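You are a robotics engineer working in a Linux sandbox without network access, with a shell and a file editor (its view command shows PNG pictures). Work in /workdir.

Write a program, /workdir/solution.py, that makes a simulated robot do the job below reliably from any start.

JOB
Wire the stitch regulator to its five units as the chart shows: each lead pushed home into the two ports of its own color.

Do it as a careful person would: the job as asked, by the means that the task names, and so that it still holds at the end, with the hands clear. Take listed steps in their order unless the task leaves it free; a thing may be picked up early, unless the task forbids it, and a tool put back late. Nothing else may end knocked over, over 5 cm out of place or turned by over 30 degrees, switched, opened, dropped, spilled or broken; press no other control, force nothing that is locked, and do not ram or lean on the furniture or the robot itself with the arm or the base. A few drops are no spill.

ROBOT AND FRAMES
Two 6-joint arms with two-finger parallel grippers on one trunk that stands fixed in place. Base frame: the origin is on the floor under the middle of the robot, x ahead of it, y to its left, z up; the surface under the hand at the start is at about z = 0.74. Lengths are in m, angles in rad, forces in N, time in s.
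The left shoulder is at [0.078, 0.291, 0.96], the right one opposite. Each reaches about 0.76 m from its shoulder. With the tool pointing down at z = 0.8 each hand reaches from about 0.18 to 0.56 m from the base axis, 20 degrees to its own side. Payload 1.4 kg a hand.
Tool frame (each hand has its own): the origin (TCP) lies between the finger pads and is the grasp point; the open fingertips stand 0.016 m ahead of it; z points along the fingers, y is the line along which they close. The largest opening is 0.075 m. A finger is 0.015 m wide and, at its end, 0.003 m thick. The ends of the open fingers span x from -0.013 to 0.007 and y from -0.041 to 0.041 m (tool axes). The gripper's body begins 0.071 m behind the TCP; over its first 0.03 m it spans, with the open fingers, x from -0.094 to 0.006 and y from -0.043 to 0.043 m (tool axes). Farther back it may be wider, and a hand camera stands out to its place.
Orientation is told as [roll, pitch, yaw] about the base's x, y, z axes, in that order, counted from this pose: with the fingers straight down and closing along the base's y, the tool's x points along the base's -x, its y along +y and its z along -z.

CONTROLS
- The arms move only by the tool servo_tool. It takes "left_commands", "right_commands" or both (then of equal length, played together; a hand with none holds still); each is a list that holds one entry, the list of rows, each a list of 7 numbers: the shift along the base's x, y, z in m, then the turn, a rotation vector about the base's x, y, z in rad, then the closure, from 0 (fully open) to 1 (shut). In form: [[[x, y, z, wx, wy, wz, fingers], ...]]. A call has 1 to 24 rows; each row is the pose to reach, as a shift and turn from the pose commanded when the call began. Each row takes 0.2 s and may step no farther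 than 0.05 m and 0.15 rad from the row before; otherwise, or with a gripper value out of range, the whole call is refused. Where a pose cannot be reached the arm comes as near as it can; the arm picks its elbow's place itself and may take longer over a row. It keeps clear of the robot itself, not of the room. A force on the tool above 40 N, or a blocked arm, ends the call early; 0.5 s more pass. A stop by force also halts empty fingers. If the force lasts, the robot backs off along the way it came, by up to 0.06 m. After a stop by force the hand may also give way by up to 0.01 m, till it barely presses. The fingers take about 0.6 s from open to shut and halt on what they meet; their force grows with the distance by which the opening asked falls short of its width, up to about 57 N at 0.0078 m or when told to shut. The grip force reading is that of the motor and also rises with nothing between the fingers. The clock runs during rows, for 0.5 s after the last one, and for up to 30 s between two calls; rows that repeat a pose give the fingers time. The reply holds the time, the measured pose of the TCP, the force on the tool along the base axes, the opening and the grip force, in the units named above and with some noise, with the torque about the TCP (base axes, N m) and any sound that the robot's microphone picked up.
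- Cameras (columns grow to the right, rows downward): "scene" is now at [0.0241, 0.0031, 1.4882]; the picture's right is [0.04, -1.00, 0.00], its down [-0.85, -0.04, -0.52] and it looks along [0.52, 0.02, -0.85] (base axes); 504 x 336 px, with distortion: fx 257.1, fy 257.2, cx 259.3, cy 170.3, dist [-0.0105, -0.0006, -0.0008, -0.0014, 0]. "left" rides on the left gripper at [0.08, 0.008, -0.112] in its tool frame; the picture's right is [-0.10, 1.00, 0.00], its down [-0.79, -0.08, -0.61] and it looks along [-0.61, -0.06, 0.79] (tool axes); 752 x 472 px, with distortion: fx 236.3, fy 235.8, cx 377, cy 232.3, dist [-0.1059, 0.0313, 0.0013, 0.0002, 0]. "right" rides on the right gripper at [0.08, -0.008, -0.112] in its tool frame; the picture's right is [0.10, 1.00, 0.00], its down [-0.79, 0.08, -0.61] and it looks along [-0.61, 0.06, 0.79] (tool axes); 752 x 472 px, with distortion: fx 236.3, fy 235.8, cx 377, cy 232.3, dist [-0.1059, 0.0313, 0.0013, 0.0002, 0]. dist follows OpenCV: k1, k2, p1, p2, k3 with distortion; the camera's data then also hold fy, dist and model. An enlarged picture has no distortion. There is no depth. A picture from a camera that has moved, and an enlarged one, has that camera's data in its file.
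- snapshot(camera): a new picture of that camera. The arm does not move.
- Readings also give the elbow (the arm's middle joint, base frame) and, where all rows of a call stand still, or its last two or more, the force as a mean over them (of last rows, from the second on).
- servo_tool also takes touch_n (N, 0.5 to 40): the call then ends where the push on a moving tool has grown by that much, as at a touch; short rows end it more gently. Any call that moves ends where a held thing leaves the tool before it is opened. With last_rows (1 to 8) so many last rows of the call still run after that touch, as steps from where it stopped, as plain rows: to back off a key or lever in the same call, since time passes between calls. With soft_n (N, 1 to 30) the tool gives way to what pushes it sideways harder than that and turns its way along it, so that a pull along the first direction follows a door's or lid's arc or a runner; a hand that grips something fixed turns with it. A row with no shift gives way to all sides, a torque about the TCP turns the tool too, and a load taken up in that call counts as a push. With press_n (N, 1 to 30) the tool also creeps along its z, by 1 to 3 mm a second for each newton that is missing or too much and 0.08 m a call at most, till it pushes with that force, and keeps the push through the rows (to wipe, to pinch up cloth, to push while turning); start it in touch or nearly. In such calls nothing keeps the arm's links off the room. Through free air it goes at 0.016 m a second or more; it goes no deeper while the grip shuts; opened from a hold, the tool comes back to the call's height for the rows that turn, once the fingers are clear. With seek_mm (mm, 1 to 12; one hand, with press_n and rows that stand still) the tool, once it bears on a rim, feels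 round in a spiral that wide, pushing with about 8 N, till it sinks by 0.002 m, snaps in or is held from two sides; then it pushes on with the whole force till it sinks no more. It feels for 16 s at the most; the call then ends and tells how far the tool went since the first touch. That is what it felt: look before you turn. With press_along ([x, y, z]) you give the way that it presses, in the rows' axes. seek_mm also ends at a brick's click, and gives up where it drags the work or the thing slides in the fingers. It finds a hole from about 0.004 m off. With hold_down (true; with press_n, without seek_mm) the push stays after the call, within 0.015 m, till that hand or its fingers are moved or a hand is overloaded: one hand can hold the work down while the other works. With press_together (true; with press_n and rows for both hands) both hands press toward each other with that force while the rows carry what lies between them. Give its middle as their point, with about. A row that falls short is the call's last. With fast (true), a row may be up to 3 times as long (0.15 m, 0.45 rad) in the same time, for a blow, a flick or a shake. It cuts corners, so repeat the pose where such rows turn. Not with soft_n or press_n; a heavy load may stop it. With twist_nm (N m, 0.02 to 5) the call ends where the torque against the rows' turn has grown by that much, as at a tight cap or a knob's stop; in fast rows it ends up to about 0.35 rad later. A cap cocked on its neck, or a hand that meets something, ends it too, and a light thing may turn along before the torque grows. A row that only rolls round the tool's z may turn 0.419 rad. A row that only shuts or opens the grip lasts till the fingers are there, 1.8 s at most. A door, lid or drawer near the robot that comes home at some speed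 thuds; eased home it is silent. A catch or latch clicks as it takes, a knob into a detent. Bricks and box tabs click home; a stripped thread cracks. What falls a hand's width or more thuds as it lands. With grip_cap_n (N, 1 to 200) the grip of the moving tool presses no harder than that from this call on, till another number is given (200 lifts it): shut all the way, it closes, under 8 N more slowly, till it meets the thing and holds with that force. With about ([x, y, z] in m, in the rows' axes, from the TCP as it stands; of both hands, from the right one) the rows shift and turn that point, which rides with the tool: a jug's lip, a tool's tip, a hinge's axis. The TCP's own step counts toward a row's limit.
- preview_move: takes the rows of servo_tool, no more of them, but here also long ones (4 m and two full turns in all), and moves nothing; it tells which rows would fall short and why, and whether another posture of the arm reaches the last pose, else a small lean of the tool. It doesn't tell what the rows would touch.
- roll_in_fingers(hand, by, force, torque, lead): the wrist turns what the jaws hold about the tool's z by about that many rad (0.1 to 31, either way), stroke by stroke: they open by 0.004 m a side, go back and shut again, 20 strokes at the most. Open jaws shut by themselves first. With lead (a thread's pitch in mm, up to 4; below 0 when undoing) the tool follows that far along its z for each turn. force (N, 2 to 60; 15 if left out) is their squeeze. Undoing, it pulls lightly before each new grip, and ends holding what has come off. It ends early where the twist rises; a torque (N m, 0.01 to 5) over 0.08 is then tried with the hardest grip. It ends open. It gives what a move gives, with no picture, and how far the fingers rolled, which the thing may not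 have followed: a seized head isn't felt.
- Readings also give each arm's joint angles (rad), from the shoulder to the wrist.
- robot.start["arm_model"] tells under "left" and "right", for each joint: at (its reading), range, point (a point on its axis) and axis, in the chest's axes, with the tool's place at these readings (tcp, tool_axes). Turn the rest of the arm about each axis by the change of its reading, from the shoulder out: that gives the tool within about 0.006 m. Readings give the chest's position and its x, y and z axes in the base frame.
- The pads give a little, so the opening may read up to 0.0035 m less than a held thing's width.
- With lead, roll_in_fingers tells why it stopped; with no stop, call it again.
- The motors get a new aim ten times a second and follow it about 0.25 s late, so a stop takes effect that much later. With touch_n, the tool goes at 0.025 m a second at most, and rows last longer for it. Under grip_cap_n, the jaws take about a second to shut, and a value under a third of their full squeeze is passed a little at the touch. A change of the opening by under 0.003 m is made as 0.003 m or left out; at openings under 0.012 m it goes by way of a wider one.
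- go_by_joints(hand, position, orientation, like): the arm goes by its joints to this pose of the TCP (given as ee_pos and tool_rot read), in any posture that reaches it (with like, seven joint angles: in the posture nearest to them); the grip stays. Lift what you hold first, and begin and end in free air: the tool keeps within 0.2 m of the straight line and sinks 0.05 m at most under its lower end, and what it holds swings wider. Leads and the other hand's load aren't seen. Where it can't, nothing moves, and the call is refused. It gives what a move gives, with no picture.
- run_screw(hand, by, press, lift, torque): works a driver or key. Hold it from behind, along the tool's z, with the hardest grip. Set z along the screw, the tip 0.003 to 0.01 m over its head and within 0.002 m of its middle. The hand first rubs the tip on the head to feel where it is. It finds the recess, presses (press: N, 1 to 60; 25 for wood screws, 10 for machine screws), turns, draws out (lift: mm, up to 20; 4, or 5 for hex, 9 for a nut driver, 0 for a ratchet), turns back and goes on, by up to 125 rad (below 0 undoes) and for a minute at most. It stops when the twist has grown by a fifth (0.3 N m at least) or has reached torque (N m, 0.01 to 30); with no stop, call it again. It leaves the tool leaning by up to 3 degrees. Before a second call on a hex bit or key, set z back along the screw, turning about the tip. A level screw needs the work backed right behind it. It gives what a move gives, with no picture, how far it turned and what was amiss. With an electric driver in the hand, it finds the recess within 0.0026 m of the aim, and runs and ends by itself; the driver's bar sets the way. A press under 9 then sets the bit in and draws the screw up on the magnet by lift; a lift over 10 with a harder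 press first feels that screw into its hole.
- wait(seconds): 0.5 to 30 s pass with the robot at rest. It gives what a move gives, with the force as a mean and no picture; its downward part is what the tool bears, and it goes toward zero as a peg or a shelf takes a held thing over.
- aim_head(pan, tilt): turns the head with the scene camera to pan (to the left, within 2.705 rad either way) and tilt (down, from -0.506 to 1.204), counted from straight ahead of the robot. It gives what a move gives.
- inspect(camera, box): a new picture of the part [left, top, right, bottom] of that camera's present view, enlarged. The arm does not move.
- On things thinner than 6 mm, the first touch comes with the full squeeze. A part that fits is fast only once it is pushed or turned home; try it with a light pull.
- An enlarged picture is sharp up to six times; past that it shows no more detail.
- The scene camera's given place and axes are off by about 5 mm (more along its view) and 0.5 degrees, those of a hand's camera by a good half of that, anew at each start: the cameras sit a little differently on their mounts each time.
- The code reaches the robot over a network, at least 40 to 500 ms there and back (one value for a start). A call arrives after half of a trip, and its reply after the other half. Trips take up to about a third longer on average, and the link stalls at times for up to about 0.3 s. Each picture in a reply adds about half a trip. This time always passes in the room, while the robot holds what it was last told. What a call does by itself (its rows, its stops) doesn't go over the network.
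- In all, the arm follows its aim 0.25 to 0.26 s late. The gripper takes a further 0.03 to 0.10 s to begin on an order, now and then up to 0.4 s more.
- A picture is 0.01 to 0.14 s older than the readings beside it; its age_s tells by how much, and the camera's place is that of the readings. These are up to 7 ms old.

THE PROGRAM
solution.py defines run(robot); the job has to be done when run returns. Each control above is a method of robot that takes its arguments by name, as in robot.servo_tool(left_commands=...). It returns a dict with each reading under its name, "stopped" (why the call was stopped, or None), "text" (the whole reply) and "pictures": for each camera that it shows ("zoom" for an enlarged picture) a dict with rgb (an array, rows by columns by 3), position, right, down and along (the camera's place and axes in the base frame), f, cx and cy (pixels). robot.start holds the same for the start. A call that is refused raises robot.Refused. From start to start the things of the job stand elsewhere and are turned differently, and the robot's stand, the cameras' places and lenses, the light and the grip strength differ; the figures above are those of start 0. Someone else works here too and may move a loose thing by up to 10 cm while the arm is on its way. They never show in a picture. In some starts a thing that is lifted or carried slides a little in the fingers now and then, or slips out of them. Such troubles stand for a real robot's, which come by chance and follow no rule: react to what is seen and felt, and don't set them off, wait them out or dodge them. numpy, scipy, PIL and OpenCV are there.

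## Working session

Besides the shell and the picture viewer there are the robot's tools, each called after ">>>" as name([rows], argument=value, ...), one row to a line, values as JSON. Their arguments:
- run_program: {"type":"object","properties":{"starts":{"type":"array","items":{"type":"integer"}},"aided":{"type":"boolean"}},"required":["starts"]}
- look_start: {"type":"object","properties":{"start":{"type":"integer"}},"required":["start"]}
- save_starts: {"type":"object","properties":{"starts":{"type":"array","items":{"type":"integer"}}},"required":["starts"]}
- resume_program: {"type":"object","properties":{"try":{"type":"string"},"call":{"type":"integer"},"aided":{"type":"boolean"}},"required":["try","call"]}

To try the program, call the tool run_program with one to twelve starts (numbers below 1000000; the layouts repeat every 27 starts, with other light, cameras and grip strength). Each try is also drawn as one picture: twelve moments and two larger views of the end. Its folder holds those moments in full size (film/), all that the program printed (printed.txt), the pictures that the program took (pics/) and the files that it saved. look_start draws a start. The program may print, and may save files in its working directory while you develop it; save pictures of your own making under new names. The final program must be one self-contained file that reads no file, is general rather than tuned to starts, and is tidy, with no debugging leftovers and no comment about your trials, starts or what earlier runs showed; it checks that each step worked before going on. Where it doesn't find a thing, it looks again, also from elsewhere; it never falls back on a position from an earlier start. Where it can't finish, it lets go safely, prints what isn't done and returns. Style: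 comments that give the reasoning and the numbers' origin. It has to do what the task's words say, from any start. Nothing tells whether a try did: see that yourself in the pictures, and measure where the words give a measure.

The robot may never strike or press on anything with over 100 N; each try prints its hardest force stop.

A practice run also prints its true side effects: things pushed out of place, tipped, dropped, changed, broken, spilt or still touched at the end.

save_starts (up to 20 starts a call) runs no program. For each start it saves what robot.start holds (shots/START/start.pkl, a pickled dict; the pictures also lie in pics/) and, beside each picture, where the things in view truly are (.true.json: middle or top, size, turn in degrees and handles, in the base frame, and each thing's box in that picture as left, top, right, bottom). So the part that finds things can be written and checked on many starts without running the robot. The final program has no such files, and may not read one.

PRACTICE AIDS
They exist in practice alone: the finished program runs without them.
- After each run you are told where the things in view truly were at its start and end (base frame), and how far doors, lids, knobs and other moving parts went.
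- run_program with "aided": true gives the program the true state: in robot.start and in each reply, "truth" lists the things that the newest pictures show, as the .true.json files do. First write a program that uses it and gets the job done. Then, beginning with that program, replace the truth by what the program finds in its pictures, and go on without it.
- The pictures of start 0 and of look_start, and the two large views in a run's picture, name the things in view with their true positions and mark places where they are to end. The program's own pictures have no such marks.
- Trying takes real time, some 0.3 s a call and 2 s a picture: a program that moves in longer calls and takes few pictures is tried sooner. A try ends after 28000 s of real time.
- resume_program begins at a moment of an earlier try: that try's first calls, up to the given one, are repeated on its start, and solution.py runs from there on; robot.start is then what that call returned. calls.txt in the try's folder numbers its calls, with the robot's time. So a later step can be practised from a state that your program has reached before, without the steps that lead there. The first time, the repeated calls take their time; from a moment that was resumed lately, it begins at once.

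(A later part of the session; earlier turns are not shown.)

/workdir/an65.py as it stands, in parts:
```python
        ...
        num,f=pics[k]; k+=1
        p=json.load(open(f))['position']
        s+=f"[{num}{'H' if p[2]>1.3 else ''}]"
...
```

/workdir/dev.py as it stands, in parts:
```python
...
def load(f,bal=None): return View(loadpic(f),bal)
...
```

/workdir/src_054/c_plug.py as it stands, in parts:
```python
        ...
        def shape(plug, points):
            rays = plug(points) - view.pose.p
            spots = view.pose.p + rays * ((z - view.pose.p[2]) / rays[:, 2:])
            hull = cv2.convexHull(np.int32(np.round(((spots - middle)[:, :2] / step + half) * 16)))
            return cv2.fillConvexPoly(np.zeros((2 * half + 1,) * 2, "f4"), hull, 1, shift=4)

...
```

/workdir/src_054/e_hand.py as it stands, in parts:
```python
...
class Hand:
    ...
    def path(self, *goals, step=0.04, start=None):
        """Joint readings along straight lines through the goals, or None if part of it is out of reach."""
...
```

View /workdir/o.png

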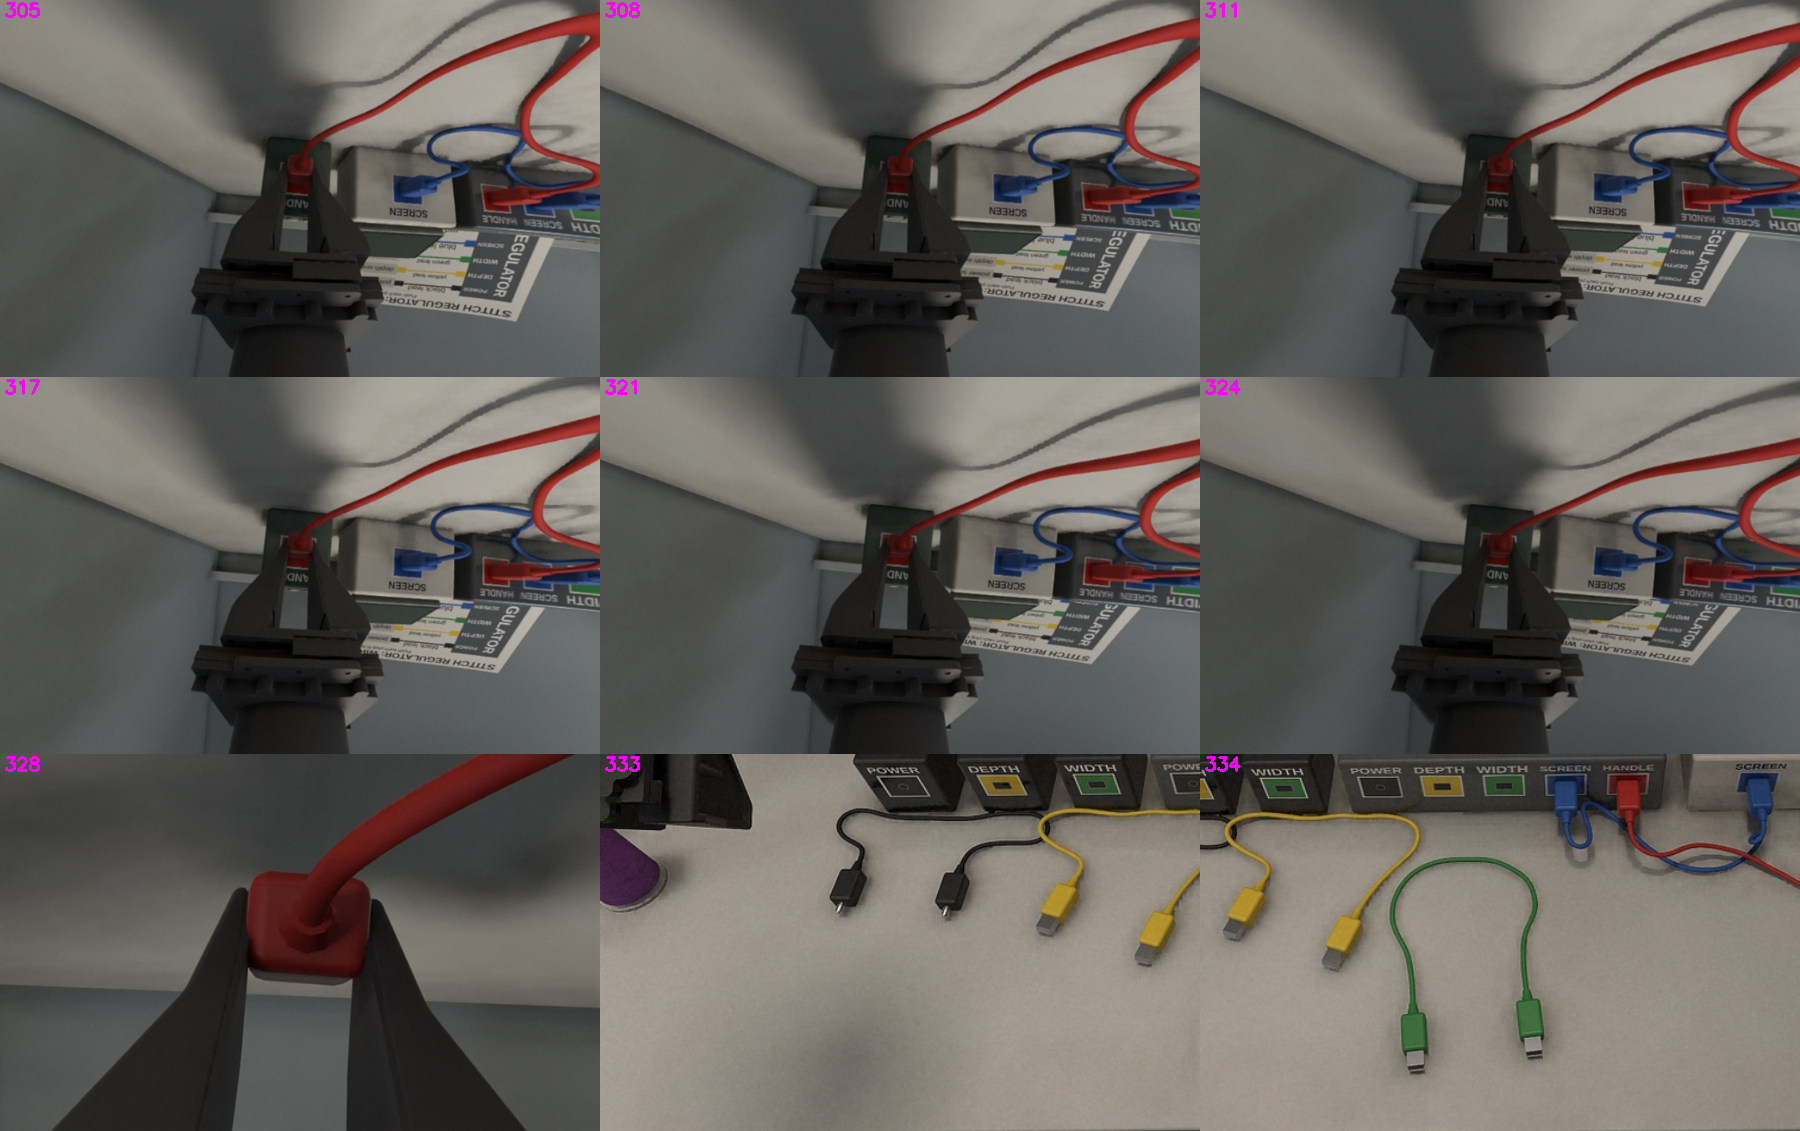

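>>> run_program(starts=[1000,1001,1002,1003,1004,1005,1006,1007,1008,1009,1010,1011], aided=false)

```text
start 1000: the program ran to its end; ended at 1042 s after 693 calls; force stops 0; side effects: none; picture: runs/055_start1000/film.png
truly, at the start (base frame, m): black lead middle [0.478, 0.405, 0.743]; black plug middle [0.427, 0.458, 0.747], turned 79.0 degrees; black plug middle [0.411, 0.375, 0.747], turned 79.0 degrees; yellow lead middle [0.469, 0.252, 0.743]; yellow plug middle [0.383, 0.304, 0.747], turned 112.0 degrees; yellow plug middle [0.414, 0.226, 0.747], turned 112.0 degrees; green lead middle [0.386, 0.155, 0.743]; green plug middle [0.276, 0.133, 0.747], turned 127.0 degrees; green plug middle [0.326, 0.066, 0.747], turned 127.0 degrees; blue lead middle [0.479, -0.029, 0.743]; blue plug middle [0.407, 0.015, 0.747], turned 121.0 degrees; blue plug middle [0.451, -0.056, 0.747], turned 121.0 degrees; red lead middle [0.493, -0.217, 0.744]; red plug middle [0.439, -0.21, 0.747], turned 96.0 degrees; red plug middle [0.448, -0.294, 0.747], turned 96.0 degrees
truly, at the end (base frame, m): black lead middle [0.442, 0.313, 0.772]; black plug middle [0.479, 0.435, 0.783], turned -90.0 degrees; black plug middle [0.48, 0.2, 0.782], turned -90.0 degrees; yellow lead middle [0.449, 0.264, 0.766]; yellow plug middle [0.481, 0.355, 0.782], turned -89.0 degrees; yellow plug middle [0.481, 0.15, 0.782], turned -90.0 degrees; green lead middle [0.388, 0.192, 0.761]; green plug middle [0.481, 0.1, 0.782], turned -90.0 degrees; green plug middle [0.482, 0.278, 0.782], turned -90.0 degrees; blue lead middle [0.441, -0.041, 0.764]; blue plug middle [0.479, 0.05, 0.782], turned -90.0 degrees; blue plug middle [0.48, -0.105, 0.782], turned -90.0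 degrees; red lead middle [0.44, -0.105, 0.773]; red plug middle [0.49, 0.0, 0.782], turned -90.0 degrees; red plug middle [0.49, -0.215, 0.782], turned -90.0 degrees
Setback with the red lead: out of reach
Setback with the red lead: the fingers do not hold the plug alone
All ten plugs are home.

start 1001: the program ran to its end; ended at 1208 s after 661 calls; force stops 0; side effects: none; picture: runs/055_start1001/film.png
truly, at the start (base frame, m): black lead middle [0.46, 0.373, 0.743]; black plug middle [0.387, 0.463, 0.747], turned 87.0 degrees; black plug middle [0.382, 0.379, 0.747], turned 87.0 degrees; yellow lead middle [0.468, 0.157, 0.743]; yellow plug middle [0.405, 0.132, 0.747], turned 101.0 degrees; yellow plug middle [0.42, 0.049, 0.747], turned 102.0 degrees; green lead middle [0.371, 0.07, 0.743]; green plug middle [0.273, 0.139, 0.747], turned 82.0 degrees; green plug middle [0.263, 0.056, 0.747], turned 83.0 degrees; blue lead middle [0.469, -0.086, 0.743]; blue plug middle [0.379, -0.055, 0.747], turned 125.0 degrees; blue plug middle [0.428, -0.124, 0.747], turned 125.0 degrees; red lead middle [0.444, -0.232, 0.743]; red plug middle [0.341, -0.178, 0.747], turned 89.0 degrees; red plug middle [0.339, -0.262, 0.747], turned 89.0 degrees
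truly, at the end (base frame, m): black lead middle [0.402, 0.275, 0.759]; black plug middle [0.48, 0.15, 0.782], turned -90.0 degrees; black plug middle [0.48, 0.385, 0.782], turned -90.0 degrees; yellow lead middle [0.458, 0.203, 0.759]; yellow plug middle [0.481, 0.305, 0.782], turned -90.0 degrees; yellow plug middle [0.482, 0.1, 0.782], turned -90.0 degrees; green lead middle [0.428, 0.141, 0.763]; green plug middle [0.481, 0.228, 0.782], turned -90.0 degrees; green plug middle [0.481, 0.05, 0.782], turned -90.0 degrees; blue lead middle [0.459, -0.102, 0.762]; blue plug middle [0.48, 0.0, 0.782], turned -90.0 degrees; blue plug middle [0.479, -0.155, 0.782], turned -90.0 degrees; red lead middle [0.436, -0.154, 0.761]; red plug middle [0.49, -0.05, 0.782], turned -90.0 degrees; red plug middle [0.49, -0.265, 0.782], turned -90.0 degrees
Setback with the yellow lead: stopped in row 6 (left hand): the held thing left the tool; the commanded pose is now the measured one
Setback with the black lead: the plug did not go in
All ten plugs are home.

start 1002: the program ran to its end; ended at 937 s after 624 calls; force stops 0; side effects: none; picture: runs/055_start1002/film.png
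truly, at the start (base frame, m): black lead middle [0.438, 0.276, 0.743]; black plug middle [0.344, 0.331, 0.747], turned 84.0 degrees; black plug middle [0.334, 0.248, 0.747], turned 82.0 degrees; yellow lead middle [0.476, 0.113, 0.743]; yellow plug middle [0.395, 0.152, 0.747], turned 113.0 degrees; yellow plug middle [0.428, 0.075, 0.747], turned 113.0 degrees; green lead middle [0.474, -0.055, 0.743]; green plug middle [0.402, -0.033, 0.747], turned 110.0 degrees; green plug middle [0.43, -0.112, 0.747], turned 110.0 degrees; blue lead middle [0.444, -0.205, 0.743]; blue plug middle [0.342, -0.182, 0.747], turned 102.0 degrees; blue plug middle [0.36, -0.264, 0.747], turned 102.0 degrees; red lead middle [0.447, -0.34, 0.743]; red plug middle [0.333, -0.331, 0.747], turned 120.0 degrees; red plug middle [0.376, -0.404, 0.747], turned 120.0 degrees
truly, at the end (base frame, m): black lead middle [0.446, 0.164, 0.76]; black plug middle [0.48, 0.285, 0.782], turned -90.0 degrees; black plug middle [0.48, 0.05, 0.782], turned -90.0 degrees; yellow lead middle [0.462, 0.088, 0.76]; yellow plug middle [0.481, 0.205, 0.782], turned -90.0 degrees; yellow plug middle [0.481, 0.0, 0.782], turned -90.0 degrees; green lead middle [0.423, 0.027, 0.772]; green plug middle [0.482, 0.128, 0.782], turned -90.0 degrees; green plug middle [0.481, -0.05, 0.782], turned -90.0 degrees; blue lead middle [0.466, -0.195, 0.762]; blue plug middle [0.479, -0.1, 0.782], turned -90.0 degrees; blue plug middle [0.479, -0.255, 0.782], turned -90.0 degrees; red lead middle [0.427, -0.258, 0.758]; red plug middle [0.49, -0.15, 0.782], turned -89.0 degrees; red plug middle [0.49, -0.365, 0.782], turned -90.0 degrees; quilting thread cone middle [0.425, 0.5, 0.79], turned -90.0 degrees
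Setback with the blue lead: no free way
All ten plugs are home.

start 1003: the program ran to its end; ended at 1024 s after 556 calls; force stops 0; side effects: none; picture: runs/055_start1003/film.png
truly, at the start (base frame, m): black lead middle [0.489, 0.351, 0.743]; black plug middle [0.399, 0.405, 0.747], turned 79.0 degrees; black plug middle [0.384, 0.322, 0.747], turned 79.0 degrees; yellow lead middle [0.523, 0.144, 0.744]; yellow plug middle [0.481, 0.143, 0.747], turned 73.0 degrees; yellow plug middle [0.457, 0.063, 0.747], turned 73.0 degrees; green lead middle [0.479, 0.055, 0.743]; green plug middle [0.366, 0.079, 0.747], turned 115.0 degrees; green plug middle [0.402, 0.004, 0.747], turned 115.0 degrees; blue lead middle [0.499, -0.112, 0.743]; blue plug middle [0.415, -0.081, 0.747], turned 80.0 degrees; blue plug middle [0.401, -0.164, 0.747], turned 80.0 degrees; red lead middle [0.446, -0.263, 0.743]; red plug middle [0.344, -0.211, 0.747], turned 85.0 degrees; red plug middle [0.337, -0.295, 0.747], turned 85.0 degrees
truly, at the end (base frame, m): black lead middle [0.448, 0.265, 0.764]; black plug middle [0.53, 0.15, 0.782], turned -90.0 degrees; black plug middle [0.53, 0.385, 0.782], turned -90.0 degrees; yellow lead middle [0.496, 0.205, 0.764]; yellow plug middle [0.532, 0.305, 0.782], turned -90.0 degrees; yellow plug middle [0.531, 0.1, 0.782], turned -90.0 degrees; green lead middle [0.487, 0.122, 0.769]; green plug middle [0.531, 0.05, 0.782], turned -90.0 degrees; green plug middle [0.531, 0.228, 0.782], turned -90.0 degrees; blue lead middle [0.516, -0.091, 0.761]; blue plug middle [0.529, 0.0, 0.782], turned -90.0 degrees; blue plug middle [0.529, -0.155, 0.782], turned -90.0 degrees; red lead middle [0.505, -0.155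, 0.761]; red plug middle [0.54, -0.05, 0.782], turned -90.0 degrees; red plug middle [0.54, -0.265, 0.782], turned -90.0 degrees
All ten plugs are home.

start 1004: the program ran to its end; ended at 1063 s after 641 calls; force stops 0; side effects: none; picture: runs/055_start1004/film.png
truly, at the start (base frame, m): black lead middle [0.452, 0.374, 0.745]; black plug middle [0.389, 0.471, 0.747], turned 75.0 degrees; black plug middle [0.367, 0.39, 0.747], turned 75.0 degrees; yellow lead middle [0.456, 0.236, 0.745]; yellow plug middle [0.402, 0.341, 0.747], turned 69.0 degrees; yellow plug middle [0.372, 0.263, 0.747], turned 69.0 degrees; green lead middle [0.411, 0.059, 0.743]; green plug middle [0.304, 0.089, 0.747], turned 97.0 degrees; green plug middle [0.314, 0.006, 0.747], turned 97.0 degrees; blue lead middle [0.466, -0.095, 0.743]; blue plug middle [0.383, -0.047, 0.747], turned 92.0 degrees; blue plug middle [0.386, -0.13, 0.747], turned 92.0 degrees; red lead middle [0.47, -0.257, 0.743]; red plug middle [0.372, -0.252, 0.747], turned 118.0 degrees; red plug middle [0.411, -0.326, 0.747], turned 118.0 degrees; wiring chart middle [0.713, 0.092, 0.873], turned -92.0 degrees
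truly, at the end (base frame, m): black lead middle [0.438, 0.258, 0.768]; black plug middle [0.48, 0.15, 0.782], turned -90.0 degrees; black plug middle [0.48, 0.385, 0.782], turned 90.0 degrees; yellow lead middle [0.435, 0.225, 0.772]; yellow plug middle [0.481, 0.305, 0.782], turned -90.0 degrees; yellow plug middle [0.481, 0.1, 0.782], turned -90.0 degrees; green lead middle [0.427, 0.142, 0.77]; green plug middle [0.481, 0.05, 0.782], turned 89.0 degrees; green plug middle [0.481, 0.228, 0.782], turned -90.0 degrees; blue lead middle [0.469, -0.09, 0.76]; blue plug middle [0.479, 0.0, 0.782], turned -90.0 degrees; blue plug middle [0.479, -0.155, 0.782], turned -90.0 degrees; red lead middle [0.428, -0.161, 0.76]; red plug middle [0.49, -0.05, 0.782], turned -90.0 degrees; red plug middle [0.49, -0.265, 0.782], turned -90.0 degrees; quilting thread cone middle [0.425, 0.6, 0.79], turned -90.0 degrees
All ten plugs are home.

start 1005: the program ran to its end; ended at 906 s after 597 calls; force stops 0; side effects: none; picture: runs/055_start1005/film.png
truly, at the start (base frame, m): black lead middle [0.41, 0.462, 0.743]; black plug middle [0.302, 0.469, 0.747], turned 109.0 degrees; black plug middle [0.329, 0.39, 0.747], turned 109.0 degrees; yellow lead middle [0.389, 0.267, 0.743]; yellow plug middle [0.279, 0.267, 0.747], turned 112.0 degrees; yellow plug middle [0.311, 0.189, 0.747], turned 112.0 degrees; green lead middle [0.469, 0.074, 0.743]; green plug middle [0.433, 0.102, 0.747], turned 52.0 degrees; green plug middle [0.381, 0.036, 0.747], turned 52.0 degrees; blue lead middle [0.476, -0.064, 0.744]; blue plug middle [0.436, -0.024, 0.747], turned 65.0 degrees; blue plug middle [0.4, -0.1, 0.747], turned 65.0 degrees; red lead middle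 [0.472, -0.213, 0.743]; red plug middle [0.388, -0.215, 0.747], turned 118.0 degrees; red plug middle [0.428, -0.289, 0.747], turned 118.0 degrees
truly, at the end (base frame, m): black lead middle [0.405, 0.322, 0.76]; black plug middle [0.48, 0.435, 0.782], turned -90.0 degrees; black plug middle [0.48, 0.2, 0.782], turned -90.0 degrees; yellow lead middle [0.459, 0.246, 0.761]; yellow plug middle [0.481, 0.355, 0.782], turned -90.0 degrees; yellow plug middle [0.482, 0.15, 0.782], turned -90.0 degrees; green lead middle [0.44, 0.197, 0.776]; green plug middle [0.482, 0.278, 0.782], turned -90.0 degrees; green plug middle [0.481, 0.1, 0.783], turned -90.0 degrees; blue lead middle [0.464, -0.029, 0.759]; blue plug middle [0.479, 0.05, 0.782], turned -90.0 degrees; blue plug middle [0.479, -0.105, 0.782], turned -90.0 degrees; red lead middle [0.422, -0.11, 0.769]; red plug middle [0.49, 0.0, 0.782], turned -90.0 degrees; red plug middle [0.49, -0.215, 0.782], turned -90.0 degrees
All ten plugs are home.

start 1006: the program ran to its end; ended at 1040 s after 563 calls; force stops 0; side effects: none; picture: runs/055_start1006/film.png
truly, at the start (base frame, m): black lead middle [0.514, 0.371, 0.743]; black plug middle [0.463, 0.461, 0.747], turned 65.0 degrees; black plug middle [0.427, 0.385, 0.747], turned 65.0 degrees; yellow lead middle [0.507, 0.149, 0.743]; yellow plug middle [0.427, 0.141, 0.747], turned 95.0 degrees; yellow plug middle [0.434, 0.057, 0.747], turned 95.0 degrees; green lead middle [0.43, 0.063, 0.743]; green plug middle [0.318, 0.102, 0.747], turned 104.0 degrees; green plug middle [0.338, 0.021, 0.747], turned 104.0 degrees; blue lead middle [0.518, -0.106, 0.743]; blue plug middle [0.442, -0.072, 0.747], turned 88.0 degrees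; blue plug middle [0.44, -0.156, 0.747], turned 88.0 degrees; red lead middle [0.507, -0.273, 0.743]; red plug middle [0.439, -0.235, 0.747], turned 63.0 degrees; red plug middle [0.401, -0.31, 0.747], turned 63.0 degrees
truly, at the end (base frame, m): black lead middle [0.473, 0.268, 0.76]; black plug middle [0.53, 0.385, 0.782], turned -90.0 degrees; black plug middle [0.53, 0.15, 0.782], turned -91.0 degrees; yellow lead middle [0.444, 0.199, 0.761]; yellow plug middle [0.531, 0.1, 0.782], turned -90.0 degrees; yellow plug middle [0.531, 0.305, 0.782], turned -90.0 degrees; green lead middle [0.461, 0.131, 0.773]; green plug middle [0.532, 0.05, 0.782], turned -90.0 degrees; green plug middle [0.531, 0.228, 0.782], turned -90.0 degrees; blue lead middle [0.503, -0.057, 0.758]; blue plug middle [0.53, 0.0, 0.782], turned -90.0 degrees; blue plug middle [0.529, -0.155, 0.782], turned -90.0 degrees; red lead middle [0.474, -0.159, 0.766]; red plug middle [0.54, -0.05, 0.782], turned -90.0 degrees; red plug middle [0.54, -0.265, 0.782], turned -50.0 degrees
Setback with the blue lead: the fingers do not hold the plug alone
All ten plugs are home.

start 1007: the program ran to its end; ended at 915 s after 622 calls; force stops 0; side effects: none; picture: runs/055_start1007/film.png
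truly, at the start (base frame, m): black lead middle [0.411, 0.321, 0.743]; black plug middle [0.311, 0.363, 0.747], turned 90.0 degrees; black plug middle [0.311, 0.279, 0.747], turned 90.0 degrees; yellow lead middle [0.451, 0.187, 0.743]; yellow plug middle [0.347, 0.224, 0.747], turned 93.0 degrees; yellow plug middle [0.351, 0.141, 0.747], turned 93.0 degrees; green lead middle [0.512, 0.014, 0.743]; green plug middle [0.424, 0.074, 0.747], turned 94.0 degrees; green plug middle [0.43, -0.01, 0.747], turned 94.0 degrees; blue lead middle [0.441, -0.117, 0.743]; blue plug middle [0.334, -0.134, 0.747], turned 122.0 degrees; blue plug middle [0.378, -0.205, 0.747], turned 122.0 degrees; red lead middle [0.514, -0.306, 0.743]; red plug middle [0.426, -0.269, 0.747], turned 85.0 degrees; red plug middle [0.419, -0.353, 0.747], turned 85.0 degrees
truly, at the end (base frame, m): black lead middle [0.451, 0.217, 0.761]; black plug middle [0.529, 0.334, 0.782], turned -88.0 degrees; black plug middle [0.53, 0.1, 0.782], turned -90.0 degrees; yellow lead middle [0.492, 0.145, 0.761]; yellow plug middle [0.531, 0.255, 0.782], turned -90.0 degrees; yellow plug middle [0.531, 0.05, 0.782], turned -90.0 degrees; green lead middle [0.455, 0.089, 0.762]; green plug middle [0.531, 0.0, 0.782], turned -90.0 degrees; green plug middle [0.531, 0.178, 0.782], turned -90.0 degrees; blue lead middle [0.501, -0.128, 0.763]; blue plug middle [0.529, -0.05, 0.782], turned -90.0 degrees; blue plug middle [0.53, -0.205, 0.782], turned -90.0 degrees; red lead middle [0.493, -0.205, 0.758]; red plug middle [0.54, -0.1, 0.782], turned -90.0 degrees; red plug middle [0.54, -0.315, 0.782], turned -90.0 degrees; quilting thread cone middle [0.475, 0.55, 0.79], turned -90.0 degrees
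Setback with the green lead: the plug did not go in
All ten plugs are home.

start 1008: the program ran to its end; ended at 1072 s after 636 calls; force stops 0; side effects: none; picture: runs/055_start1008/film.png
truly, at the start (base frame, m): black lead middle [0.468, 0.31, 0.743]; black plug middle [0.386, 0.37, 0.747], turned 68.0 degrees; black plug middle [0.354, 0.292, 0.747], turned 68.0 degrees; yellow lead middle [0.517, 0.203, 0.743]; yellow plug middle [0.432, 0.25, 0.747], turned 93.0 degrees; yellow plug middle [0.436, 0.166, 0.747], turned 93.0 degrees; green lead middle [0.477, 0.04, 0.743]; green plug middle [0.391, 0.109, 0.747], turned 74.0 degrees; green plug middle [0.367, 0.029, 0.747], turned 74.0 degrees; blue lead middle [0.476, -0.117, 0.743]; blue plug middle [0.389, -0.052, 0.747], turned 76.0 degrees; blue plug middle [0.369, -0.134, 0.747], turned 76.0 degrees; red lead middle [0.513, -0.257, 0.743]; red plug middle [0.44, -0.21, 0.747], turned 69.0 degrees; red plug middle [0.41, -0.288, 0.747], turned 69.0 degrees
truly, at the end (base frame, m): black lead middle [0.472, 0.26, 0.761]; black plug middle [0.53, 0.385, 0.782], turned -90.0 degrees; black plug middle [0.53, 0.15, 0.782], turned -90.0 degrees; yellow lead middle [0.496, 0.196, 0.757]; yellow plug middle [0.531, 0.305, 0.782], turned -90.0 degrees; yellow plug middle [0.531, 0.1, 0.782], turned -90.0 degrees; green lead middle [0.504, 0.121, 0.761]; green plug middle [0.531, 0.228, 0.782], turned -90.0 degrees; green plug middle [0.531, 0.05, 0.782], turned -90.0 degrees; blue lead middle [0.48, -0.098, 0.765]; blue plug middle [0.529, 0.0, 0.782], turned -90.0 degrees; blue plug middle [0.529, -0.155, 0.782], turned -90.0 degrees; red lead middle [0.497, -0.149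, 0.759]; red plug middle [0.54, -0.05, 0.782], turned -90.0 degrees; red plug middle [0.54, -0.265, 0.782], turned -90.0 degrees
Setback with the red lead: the fingers do not hold the plug alone
All ten plugs are home.

start 1009: the program ran to its end; ended at 924 s after 560 calls; force stops 0; side effects: none; picture: runs/055_start1009/film.png
truly, at the start (base frame, m): black lead middle [0.424, 0.352, 0.743]; black plug middle [0.311, 0.362, 0.747], turned 114.0 degrees; black plug middle [0.345, 0.285, 0.747], turned 114.0 degrees; yellow lead middle [0.507, 0.224, 0.743]; yellow plug middle [0.46, 0.333, 0.748], turned 67.0 degrees; yellow plug middle [0.428, 0.256, 0.747], turned 67.0 degrees; green lead middle [0.526, 0.049, 0.743]; green plug middle [0.451, 0.076, 0.747], turned 109.0 degrees; green plug middle [0.478, -0.004, 0.747], turned 109.0 degrees; blue lead middle [0.425, -0.049, 0.743]; blue plug middle [0.336, 0.025, 0.747], turned 85.0 degrees; blue plug middle [0.328, -0.059, 0.747], turned 85.0 degrees; red lead middle [0.517, -0.269, 0.743]; red plug middle [0.431, -0.256, 0.747], turned 92.0 degrees; red plug middle [0.433, -0.34, 0.747], turned 92.0 degrees
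truly, at the end (base frame, m): black lead middle [0.484, 0.273, 0.76]; black plug middle [0.53, 0.385, 0.782], turned -90.0 degrees; black plug middle [0.53, 0.15, 0.782], turned -90.0 degrees; yellow lead middle [0.509, 0.194, 0.767]; yellow plug middle [0.531, 0.305, 0.782], turned -90.0 degrees; yellow plug middle [0.532, 0.1, 0.782], turned -90.0 degrees; green lead middle [0.511, 0.167, 0.763]; green plug middle [0.531, 0.05, 0.782], turned 90.0 degrees; green plug middle [0.531, 0.228, 0.782], turned -90.0 degrees; blue lead middle [0.484, -0.111, 0.768]; blue plug middle [0.529, -0.155, 0.782], turned -90.0 degrees; blue plug middle [0.53, 0.0, 0.782], turned 90.0 degrees; red lead middle [0.473, -0.159, 0.759]; red plug middle [0.54, -0.05, 0.782], turned -90.0 degrees; red plug middle [0.54, -0.265, 0.782], turned -90.0 degrees
All ten plugs are home.

start 1010: the program ran to its end; ended at 1285 s after 682 calls; force stops 0; side effects: none; picture: runs/055_start1010/film.png
truly, at the start (base frame, m): black lead middle [0.468, 0.395, 0.743]; black plug middle [0.386, 0.425, 0.747], turned 99.0 degrees; black plug middle [0.398, 0.342, 0.747], turned 99.0 degrees; yellow lead middle [0.408, 0.226, 0.743]; yellow plug middle [0.314, 0.284, 0.747], turned 80.0 degrees; yellow plug middle [0.3, 0.202, 0.747], turned 80.0 degrees; green lead middle [0.45, 0.102, 0.743]; green plug middle [0.342, 0.114, 0.747], turned 116.0 degrees; green plug middle [0.379, 0.039, 0.747], turned 116.0 degrees; blue lead middle [0.433, -0.016, 0.743]; blue plug middle [0.326, -0.03, 0.747], turned 120.0 degrees; blue plug middle [0.367, -0.103, 0.747], turned 120.0 degrees; red lead middle [0.469, -0.194, 0.743]; red plug middle [0.373, -0.165, 0.747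], turned 113.0 degrees; red plug middle [0.405, -0.243, 0.747], turned 113.0 degrees
truly, at the end (base frame, m): black lead middle [0.439, 0.316, 0.756]; black plug middle [0.48, 0.435, 0.782], turned -91.0 degrees; black plug middle [0.48, 0.2, 0.782], turned -90.0 degrees; yellow lead middle [0.434, 0.25, 0.763]; yellow plug middle [0.482, 0.355, 0.782], turned -90.0 degrees; yellow plug middle [0.481, 0.15, 0.782], turned -90.0 degrees; green lead middle [0.431, 0.195, 0.766]; green plug middle [0.481, 0.278, 0.782], turned -90.0 degrees; green plug middle [0.481, 0.1, 0.782], turned -90.0 degrees; blue lead middle [0.386, -0.026, 0.76]; blue plug middle [0.479, -0.105, 0.782], turned -90.0 degrees; blue plug middle [0.479, 0.05, 0.782], turned -90.0 degrees; red lead middle [0.428, -0.113, 0.768]; red plug middle [0.49, 0.0, 0.782], turned -89.0 degrees; red plug middle [0.49, -0.215, 0.782], turned -90.0 degrees
Setback with the green lead: the fingers do not hold the plug alone
Setback with the green lead: the fingers do not hold the plug alone
Setback with the green lead: the fingers do not hold the plug alone
Setback with the green lead: out of reach
All ten plugs are home.

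start 1011: the program ran to its end; ended at 1011 s after 573 calls; force stops 0; side effects: none; picture: runs/055_start1011/film.png
truly, at the start (base frame, m): black lead middle [0.522, 0.366, 0.748]; black plug middle [0.502, 0.451, 0.747], turned 50.0 degrees; black plug middle [0.448, 0.386, 0.747], turned 50.0 degrees; yellow lead middle [0.46, 0.233, 0.743]; yellow plug middle [0.356, 0.27, 0.747], turned 93.0 degrees; yellow plug middle [0.36, 0.186, 0.747], turned 93.0 degrees; green lead middle [0.526, -0.007, 0.744]; green plug middle [0.489, -0.006, 0.747], turned 69.0 degrees; green plug middle [0.458, -0.084, 0.747], turned 69.0 degrees; blue lead middle [0.486, -0.094, 0.743]; blue plug middle [0.386, -0.049, 0.747], turned 94.0 degrees; blue plug middle [0.391, -0.133, 0.747], turned 94.0 degrees; red lead middle [0.52, -0.264, 0.743]; red plug middle [0.474, -0.218, 0.747], turned 54.0 degrees; red plug middle [0.425, -0.286, 0.747], turned 54.0 degrees
truly, at the end (base frame, m): black lead middle [0.49, 0.289, 0.782]; black plug middle [0.53, 0.385, 0.782], turned -89.0 degrees; black plug middle [0.53, 0.15, 0.782], turned -91.0 degrees; yellow lead middle [0.483, 0.194, 0.762]; yellow plug middle [0.532, 0.305, 0.782], turned -90.0 degrees; yellow plug middle [0.531, 0.1, 0.782], turned -90.0 degrees; green lead middle [0.45, 0.11, 0.763]; green plug middle [0.531, 0.05, 0.782], turned -90.0 degrees; green plug middle [0.531, 0.228, 0.782], turned -90.0 degrees; blue lead middle [0.51, -0.058, 0.762]; blue plug middle [0.529, 0.0, 0.782], turned -90.0 degrees; blue plug middle [0.529, -0.155, 0.782], turned -90.0 degrees; red lead middle [0.505, -0.146, 0.765]; red plug middle [0.54, -0.05, 0.782], turned -90.0 degrees; red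 plug middle [0.54, -0.265, 0.782], turned -90.0 degrees
All ten plugs are home.
```

```bash
cd /workdir; cat > an66.py <<'E'
import sys,glob,json,os,cv2,numpy as np
ims=[]
for run,pts in (('055_start1000',[(0.48,0.435),(0.48,0.2)]),('055_start1007',[(0.53,0.335),(0.53,0.1)]),('055_start1008',[(0.53,0.385),(0.53,0.15)])):
    pics=sorted((int(os.path.basename(f).split('_')[0]),f) for f in glob.glob(f'runs/{run}/pics/*_zoom.json'))[-3:]
    for x,y in pts:
        best=None
        for n,f in pics:
            c=json.load(open(f)); d=np.array([x,y,0.782])-c['position']
            u=c['cx']+c['f']*(d@c['right'])/(d@c['along']); v=c['cy']+c['f']*(d@c['down'])/(d@c['along'])
            im=cv2.imread(f[:-4]+'png'); m=min(u,im.shape[1]-u)
            if best is None or m>best[0]: best=(m,im,u,v)
        _,im,u,v=best
        im=cv2.resize(cv2.getRectSubPix(im,(70,70),(u,v)),(420,420),interpolation=cv2.INTER_CUBIC)
        im=np.uint8(255*(im/255)**0.55); cv2.putText(im,f'{run[-4:]} y={y}',(4,18),0,0.6,(255,0,255),2); ims.append(im)
cv2.imwrite('o.png',np.vstack([np.hstack(ims[0::2]),np.hstack(ims[1::2])]))
E
python3 an66.py
```

```text
(no output)
```

View /workdir/o.png

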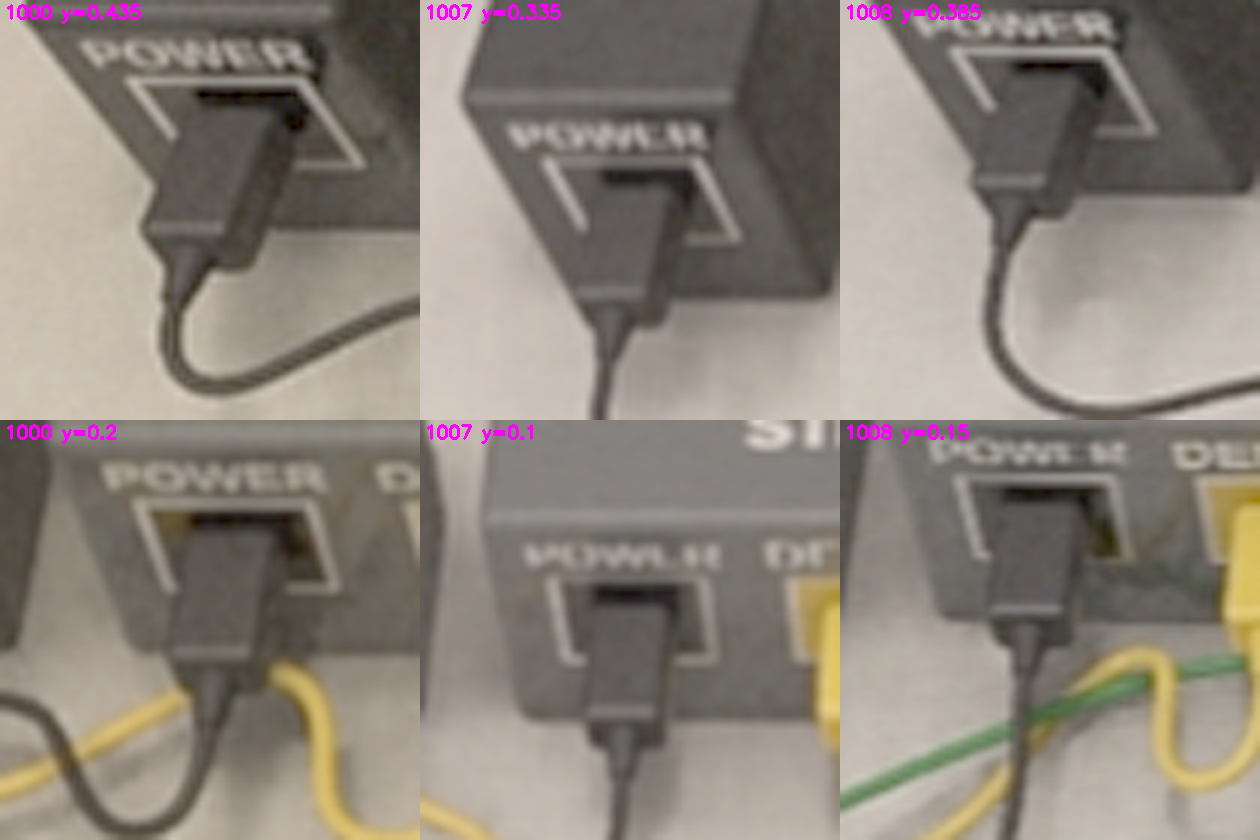

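```bash
cd /workdir && cat > an67.py <<'E'
import sys,glob,json,os,numpy as np
run=sys.argv[1]; Y=float(sys.argv[2])
calls=[l.split() for l in open(f'runs/{run}/calls.txt') if l[0].isdigit()]
pics=sorted((int(os.path.basename(f).split('_')[0]),f) for f in glob.glob(f'runs/{run}/pics/*.json'))
pics=[p for p in pics if p[0]>0]; k=0
for c in calls:
    n,t,name=int(c[0]),float(c[1]),c[3]
    if name in('inspect','snapshot'):
        num,f=pics[k]; k+=1
        j=json.load(open(f)); p=j['position']
        if name=='snapshot' and abs(p[1]-Y)<0.035 and p[2]<0.9 and t>70: print(n,t,num,p,np.round(j['along'],3))
E
python3 an67.py 055_start1000 0.435; echo; python3 an67.py 055_start1007 0.335; echo; python3 an67.py 055_start1008 0.385
```

```text
527 795.9 577 [0.2963, 0.4335, 0.8608] [ 0.957 -0.039 -0.288]
531 801.5 581 [0.3299, 0.4456, 0.8287] [ 0.964 -0.043 -0.263]
536 809.2 586 [0.3308, 0.4352, 0.8204] [ 0.969 -0.042 -0.242]
539 813.9 590 [0.3329, 0.4345, 0.8186] [ 0.971 -0.038 -0.234]
541 817.4 592 [0.3336, 0.4343, 0.8195] [ 0.97  -0.035 -0.24 ]
544 822.1 595 [0.3338, 0.4346, 0.8181] [ 0.972 -0.038 -0.232]
547 826.8 598 [0.334, 0.4339, 0.8156] [ 0.975 -0.035 -0.218]
550 831.5 601 [0.3354, 0.4342, 0.8219] [ 0.966 -0.038 -0.254]
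553 836.4 604 [0.3368, 0.4335, 0.8104] [ 0.981 -0.033 -0.193]
556 841.1 607 [0.3373, 0.4342, 0.817] [ 0.973 -0.038 -0.227]

599 882.0 652 [0.3533, 0.3375, 0.8734] [ 0.93  -0.03  -0.367]
604 887.9 658 [0.3855, 0.3469, 0.84] [ 0.933 -0.03  -0.36 ]
609 895.7 663 [0.3861, 0.3364, 0.8363] [ 0.939 -0.034 -0.342]
611 899.2 665 [0.3899, 0.3363, 0.8342] [ 0.942 -0.033 -0.333]
613 902.7 667 [0.393, 0.3363, 0.8349] [ 0.942 -0.03  -0.335]
615 906.2 669 [0.3932, 0.3367, 0.8347] [ 0.942 -0.029 -0.334]

452 754.4 503 [0.3464, 0.3896, 0.8764] [ 0.96  -0.032 -0.279]
457 761.3 508 [0.3771, 0.3996, 0.8468] [ 0.959 -0.026 -0.281]
462 769.9 513 [0.3777, 0.3891, 0.8415] [ 0.963 -0.032 -0.266]
467 778.2 518 [0.3792, 0.3897, 0.8416] [ 0.963 -0.038 -0.266]
469 782.1 521 [0.3852, 0.3897, 0.8399] [ 0.966 -0.039 -0.256]
472 787.2 524 [0.3862, 0.3895, 0.8421] [ 0.962 -0.039 -0.27 ]
```

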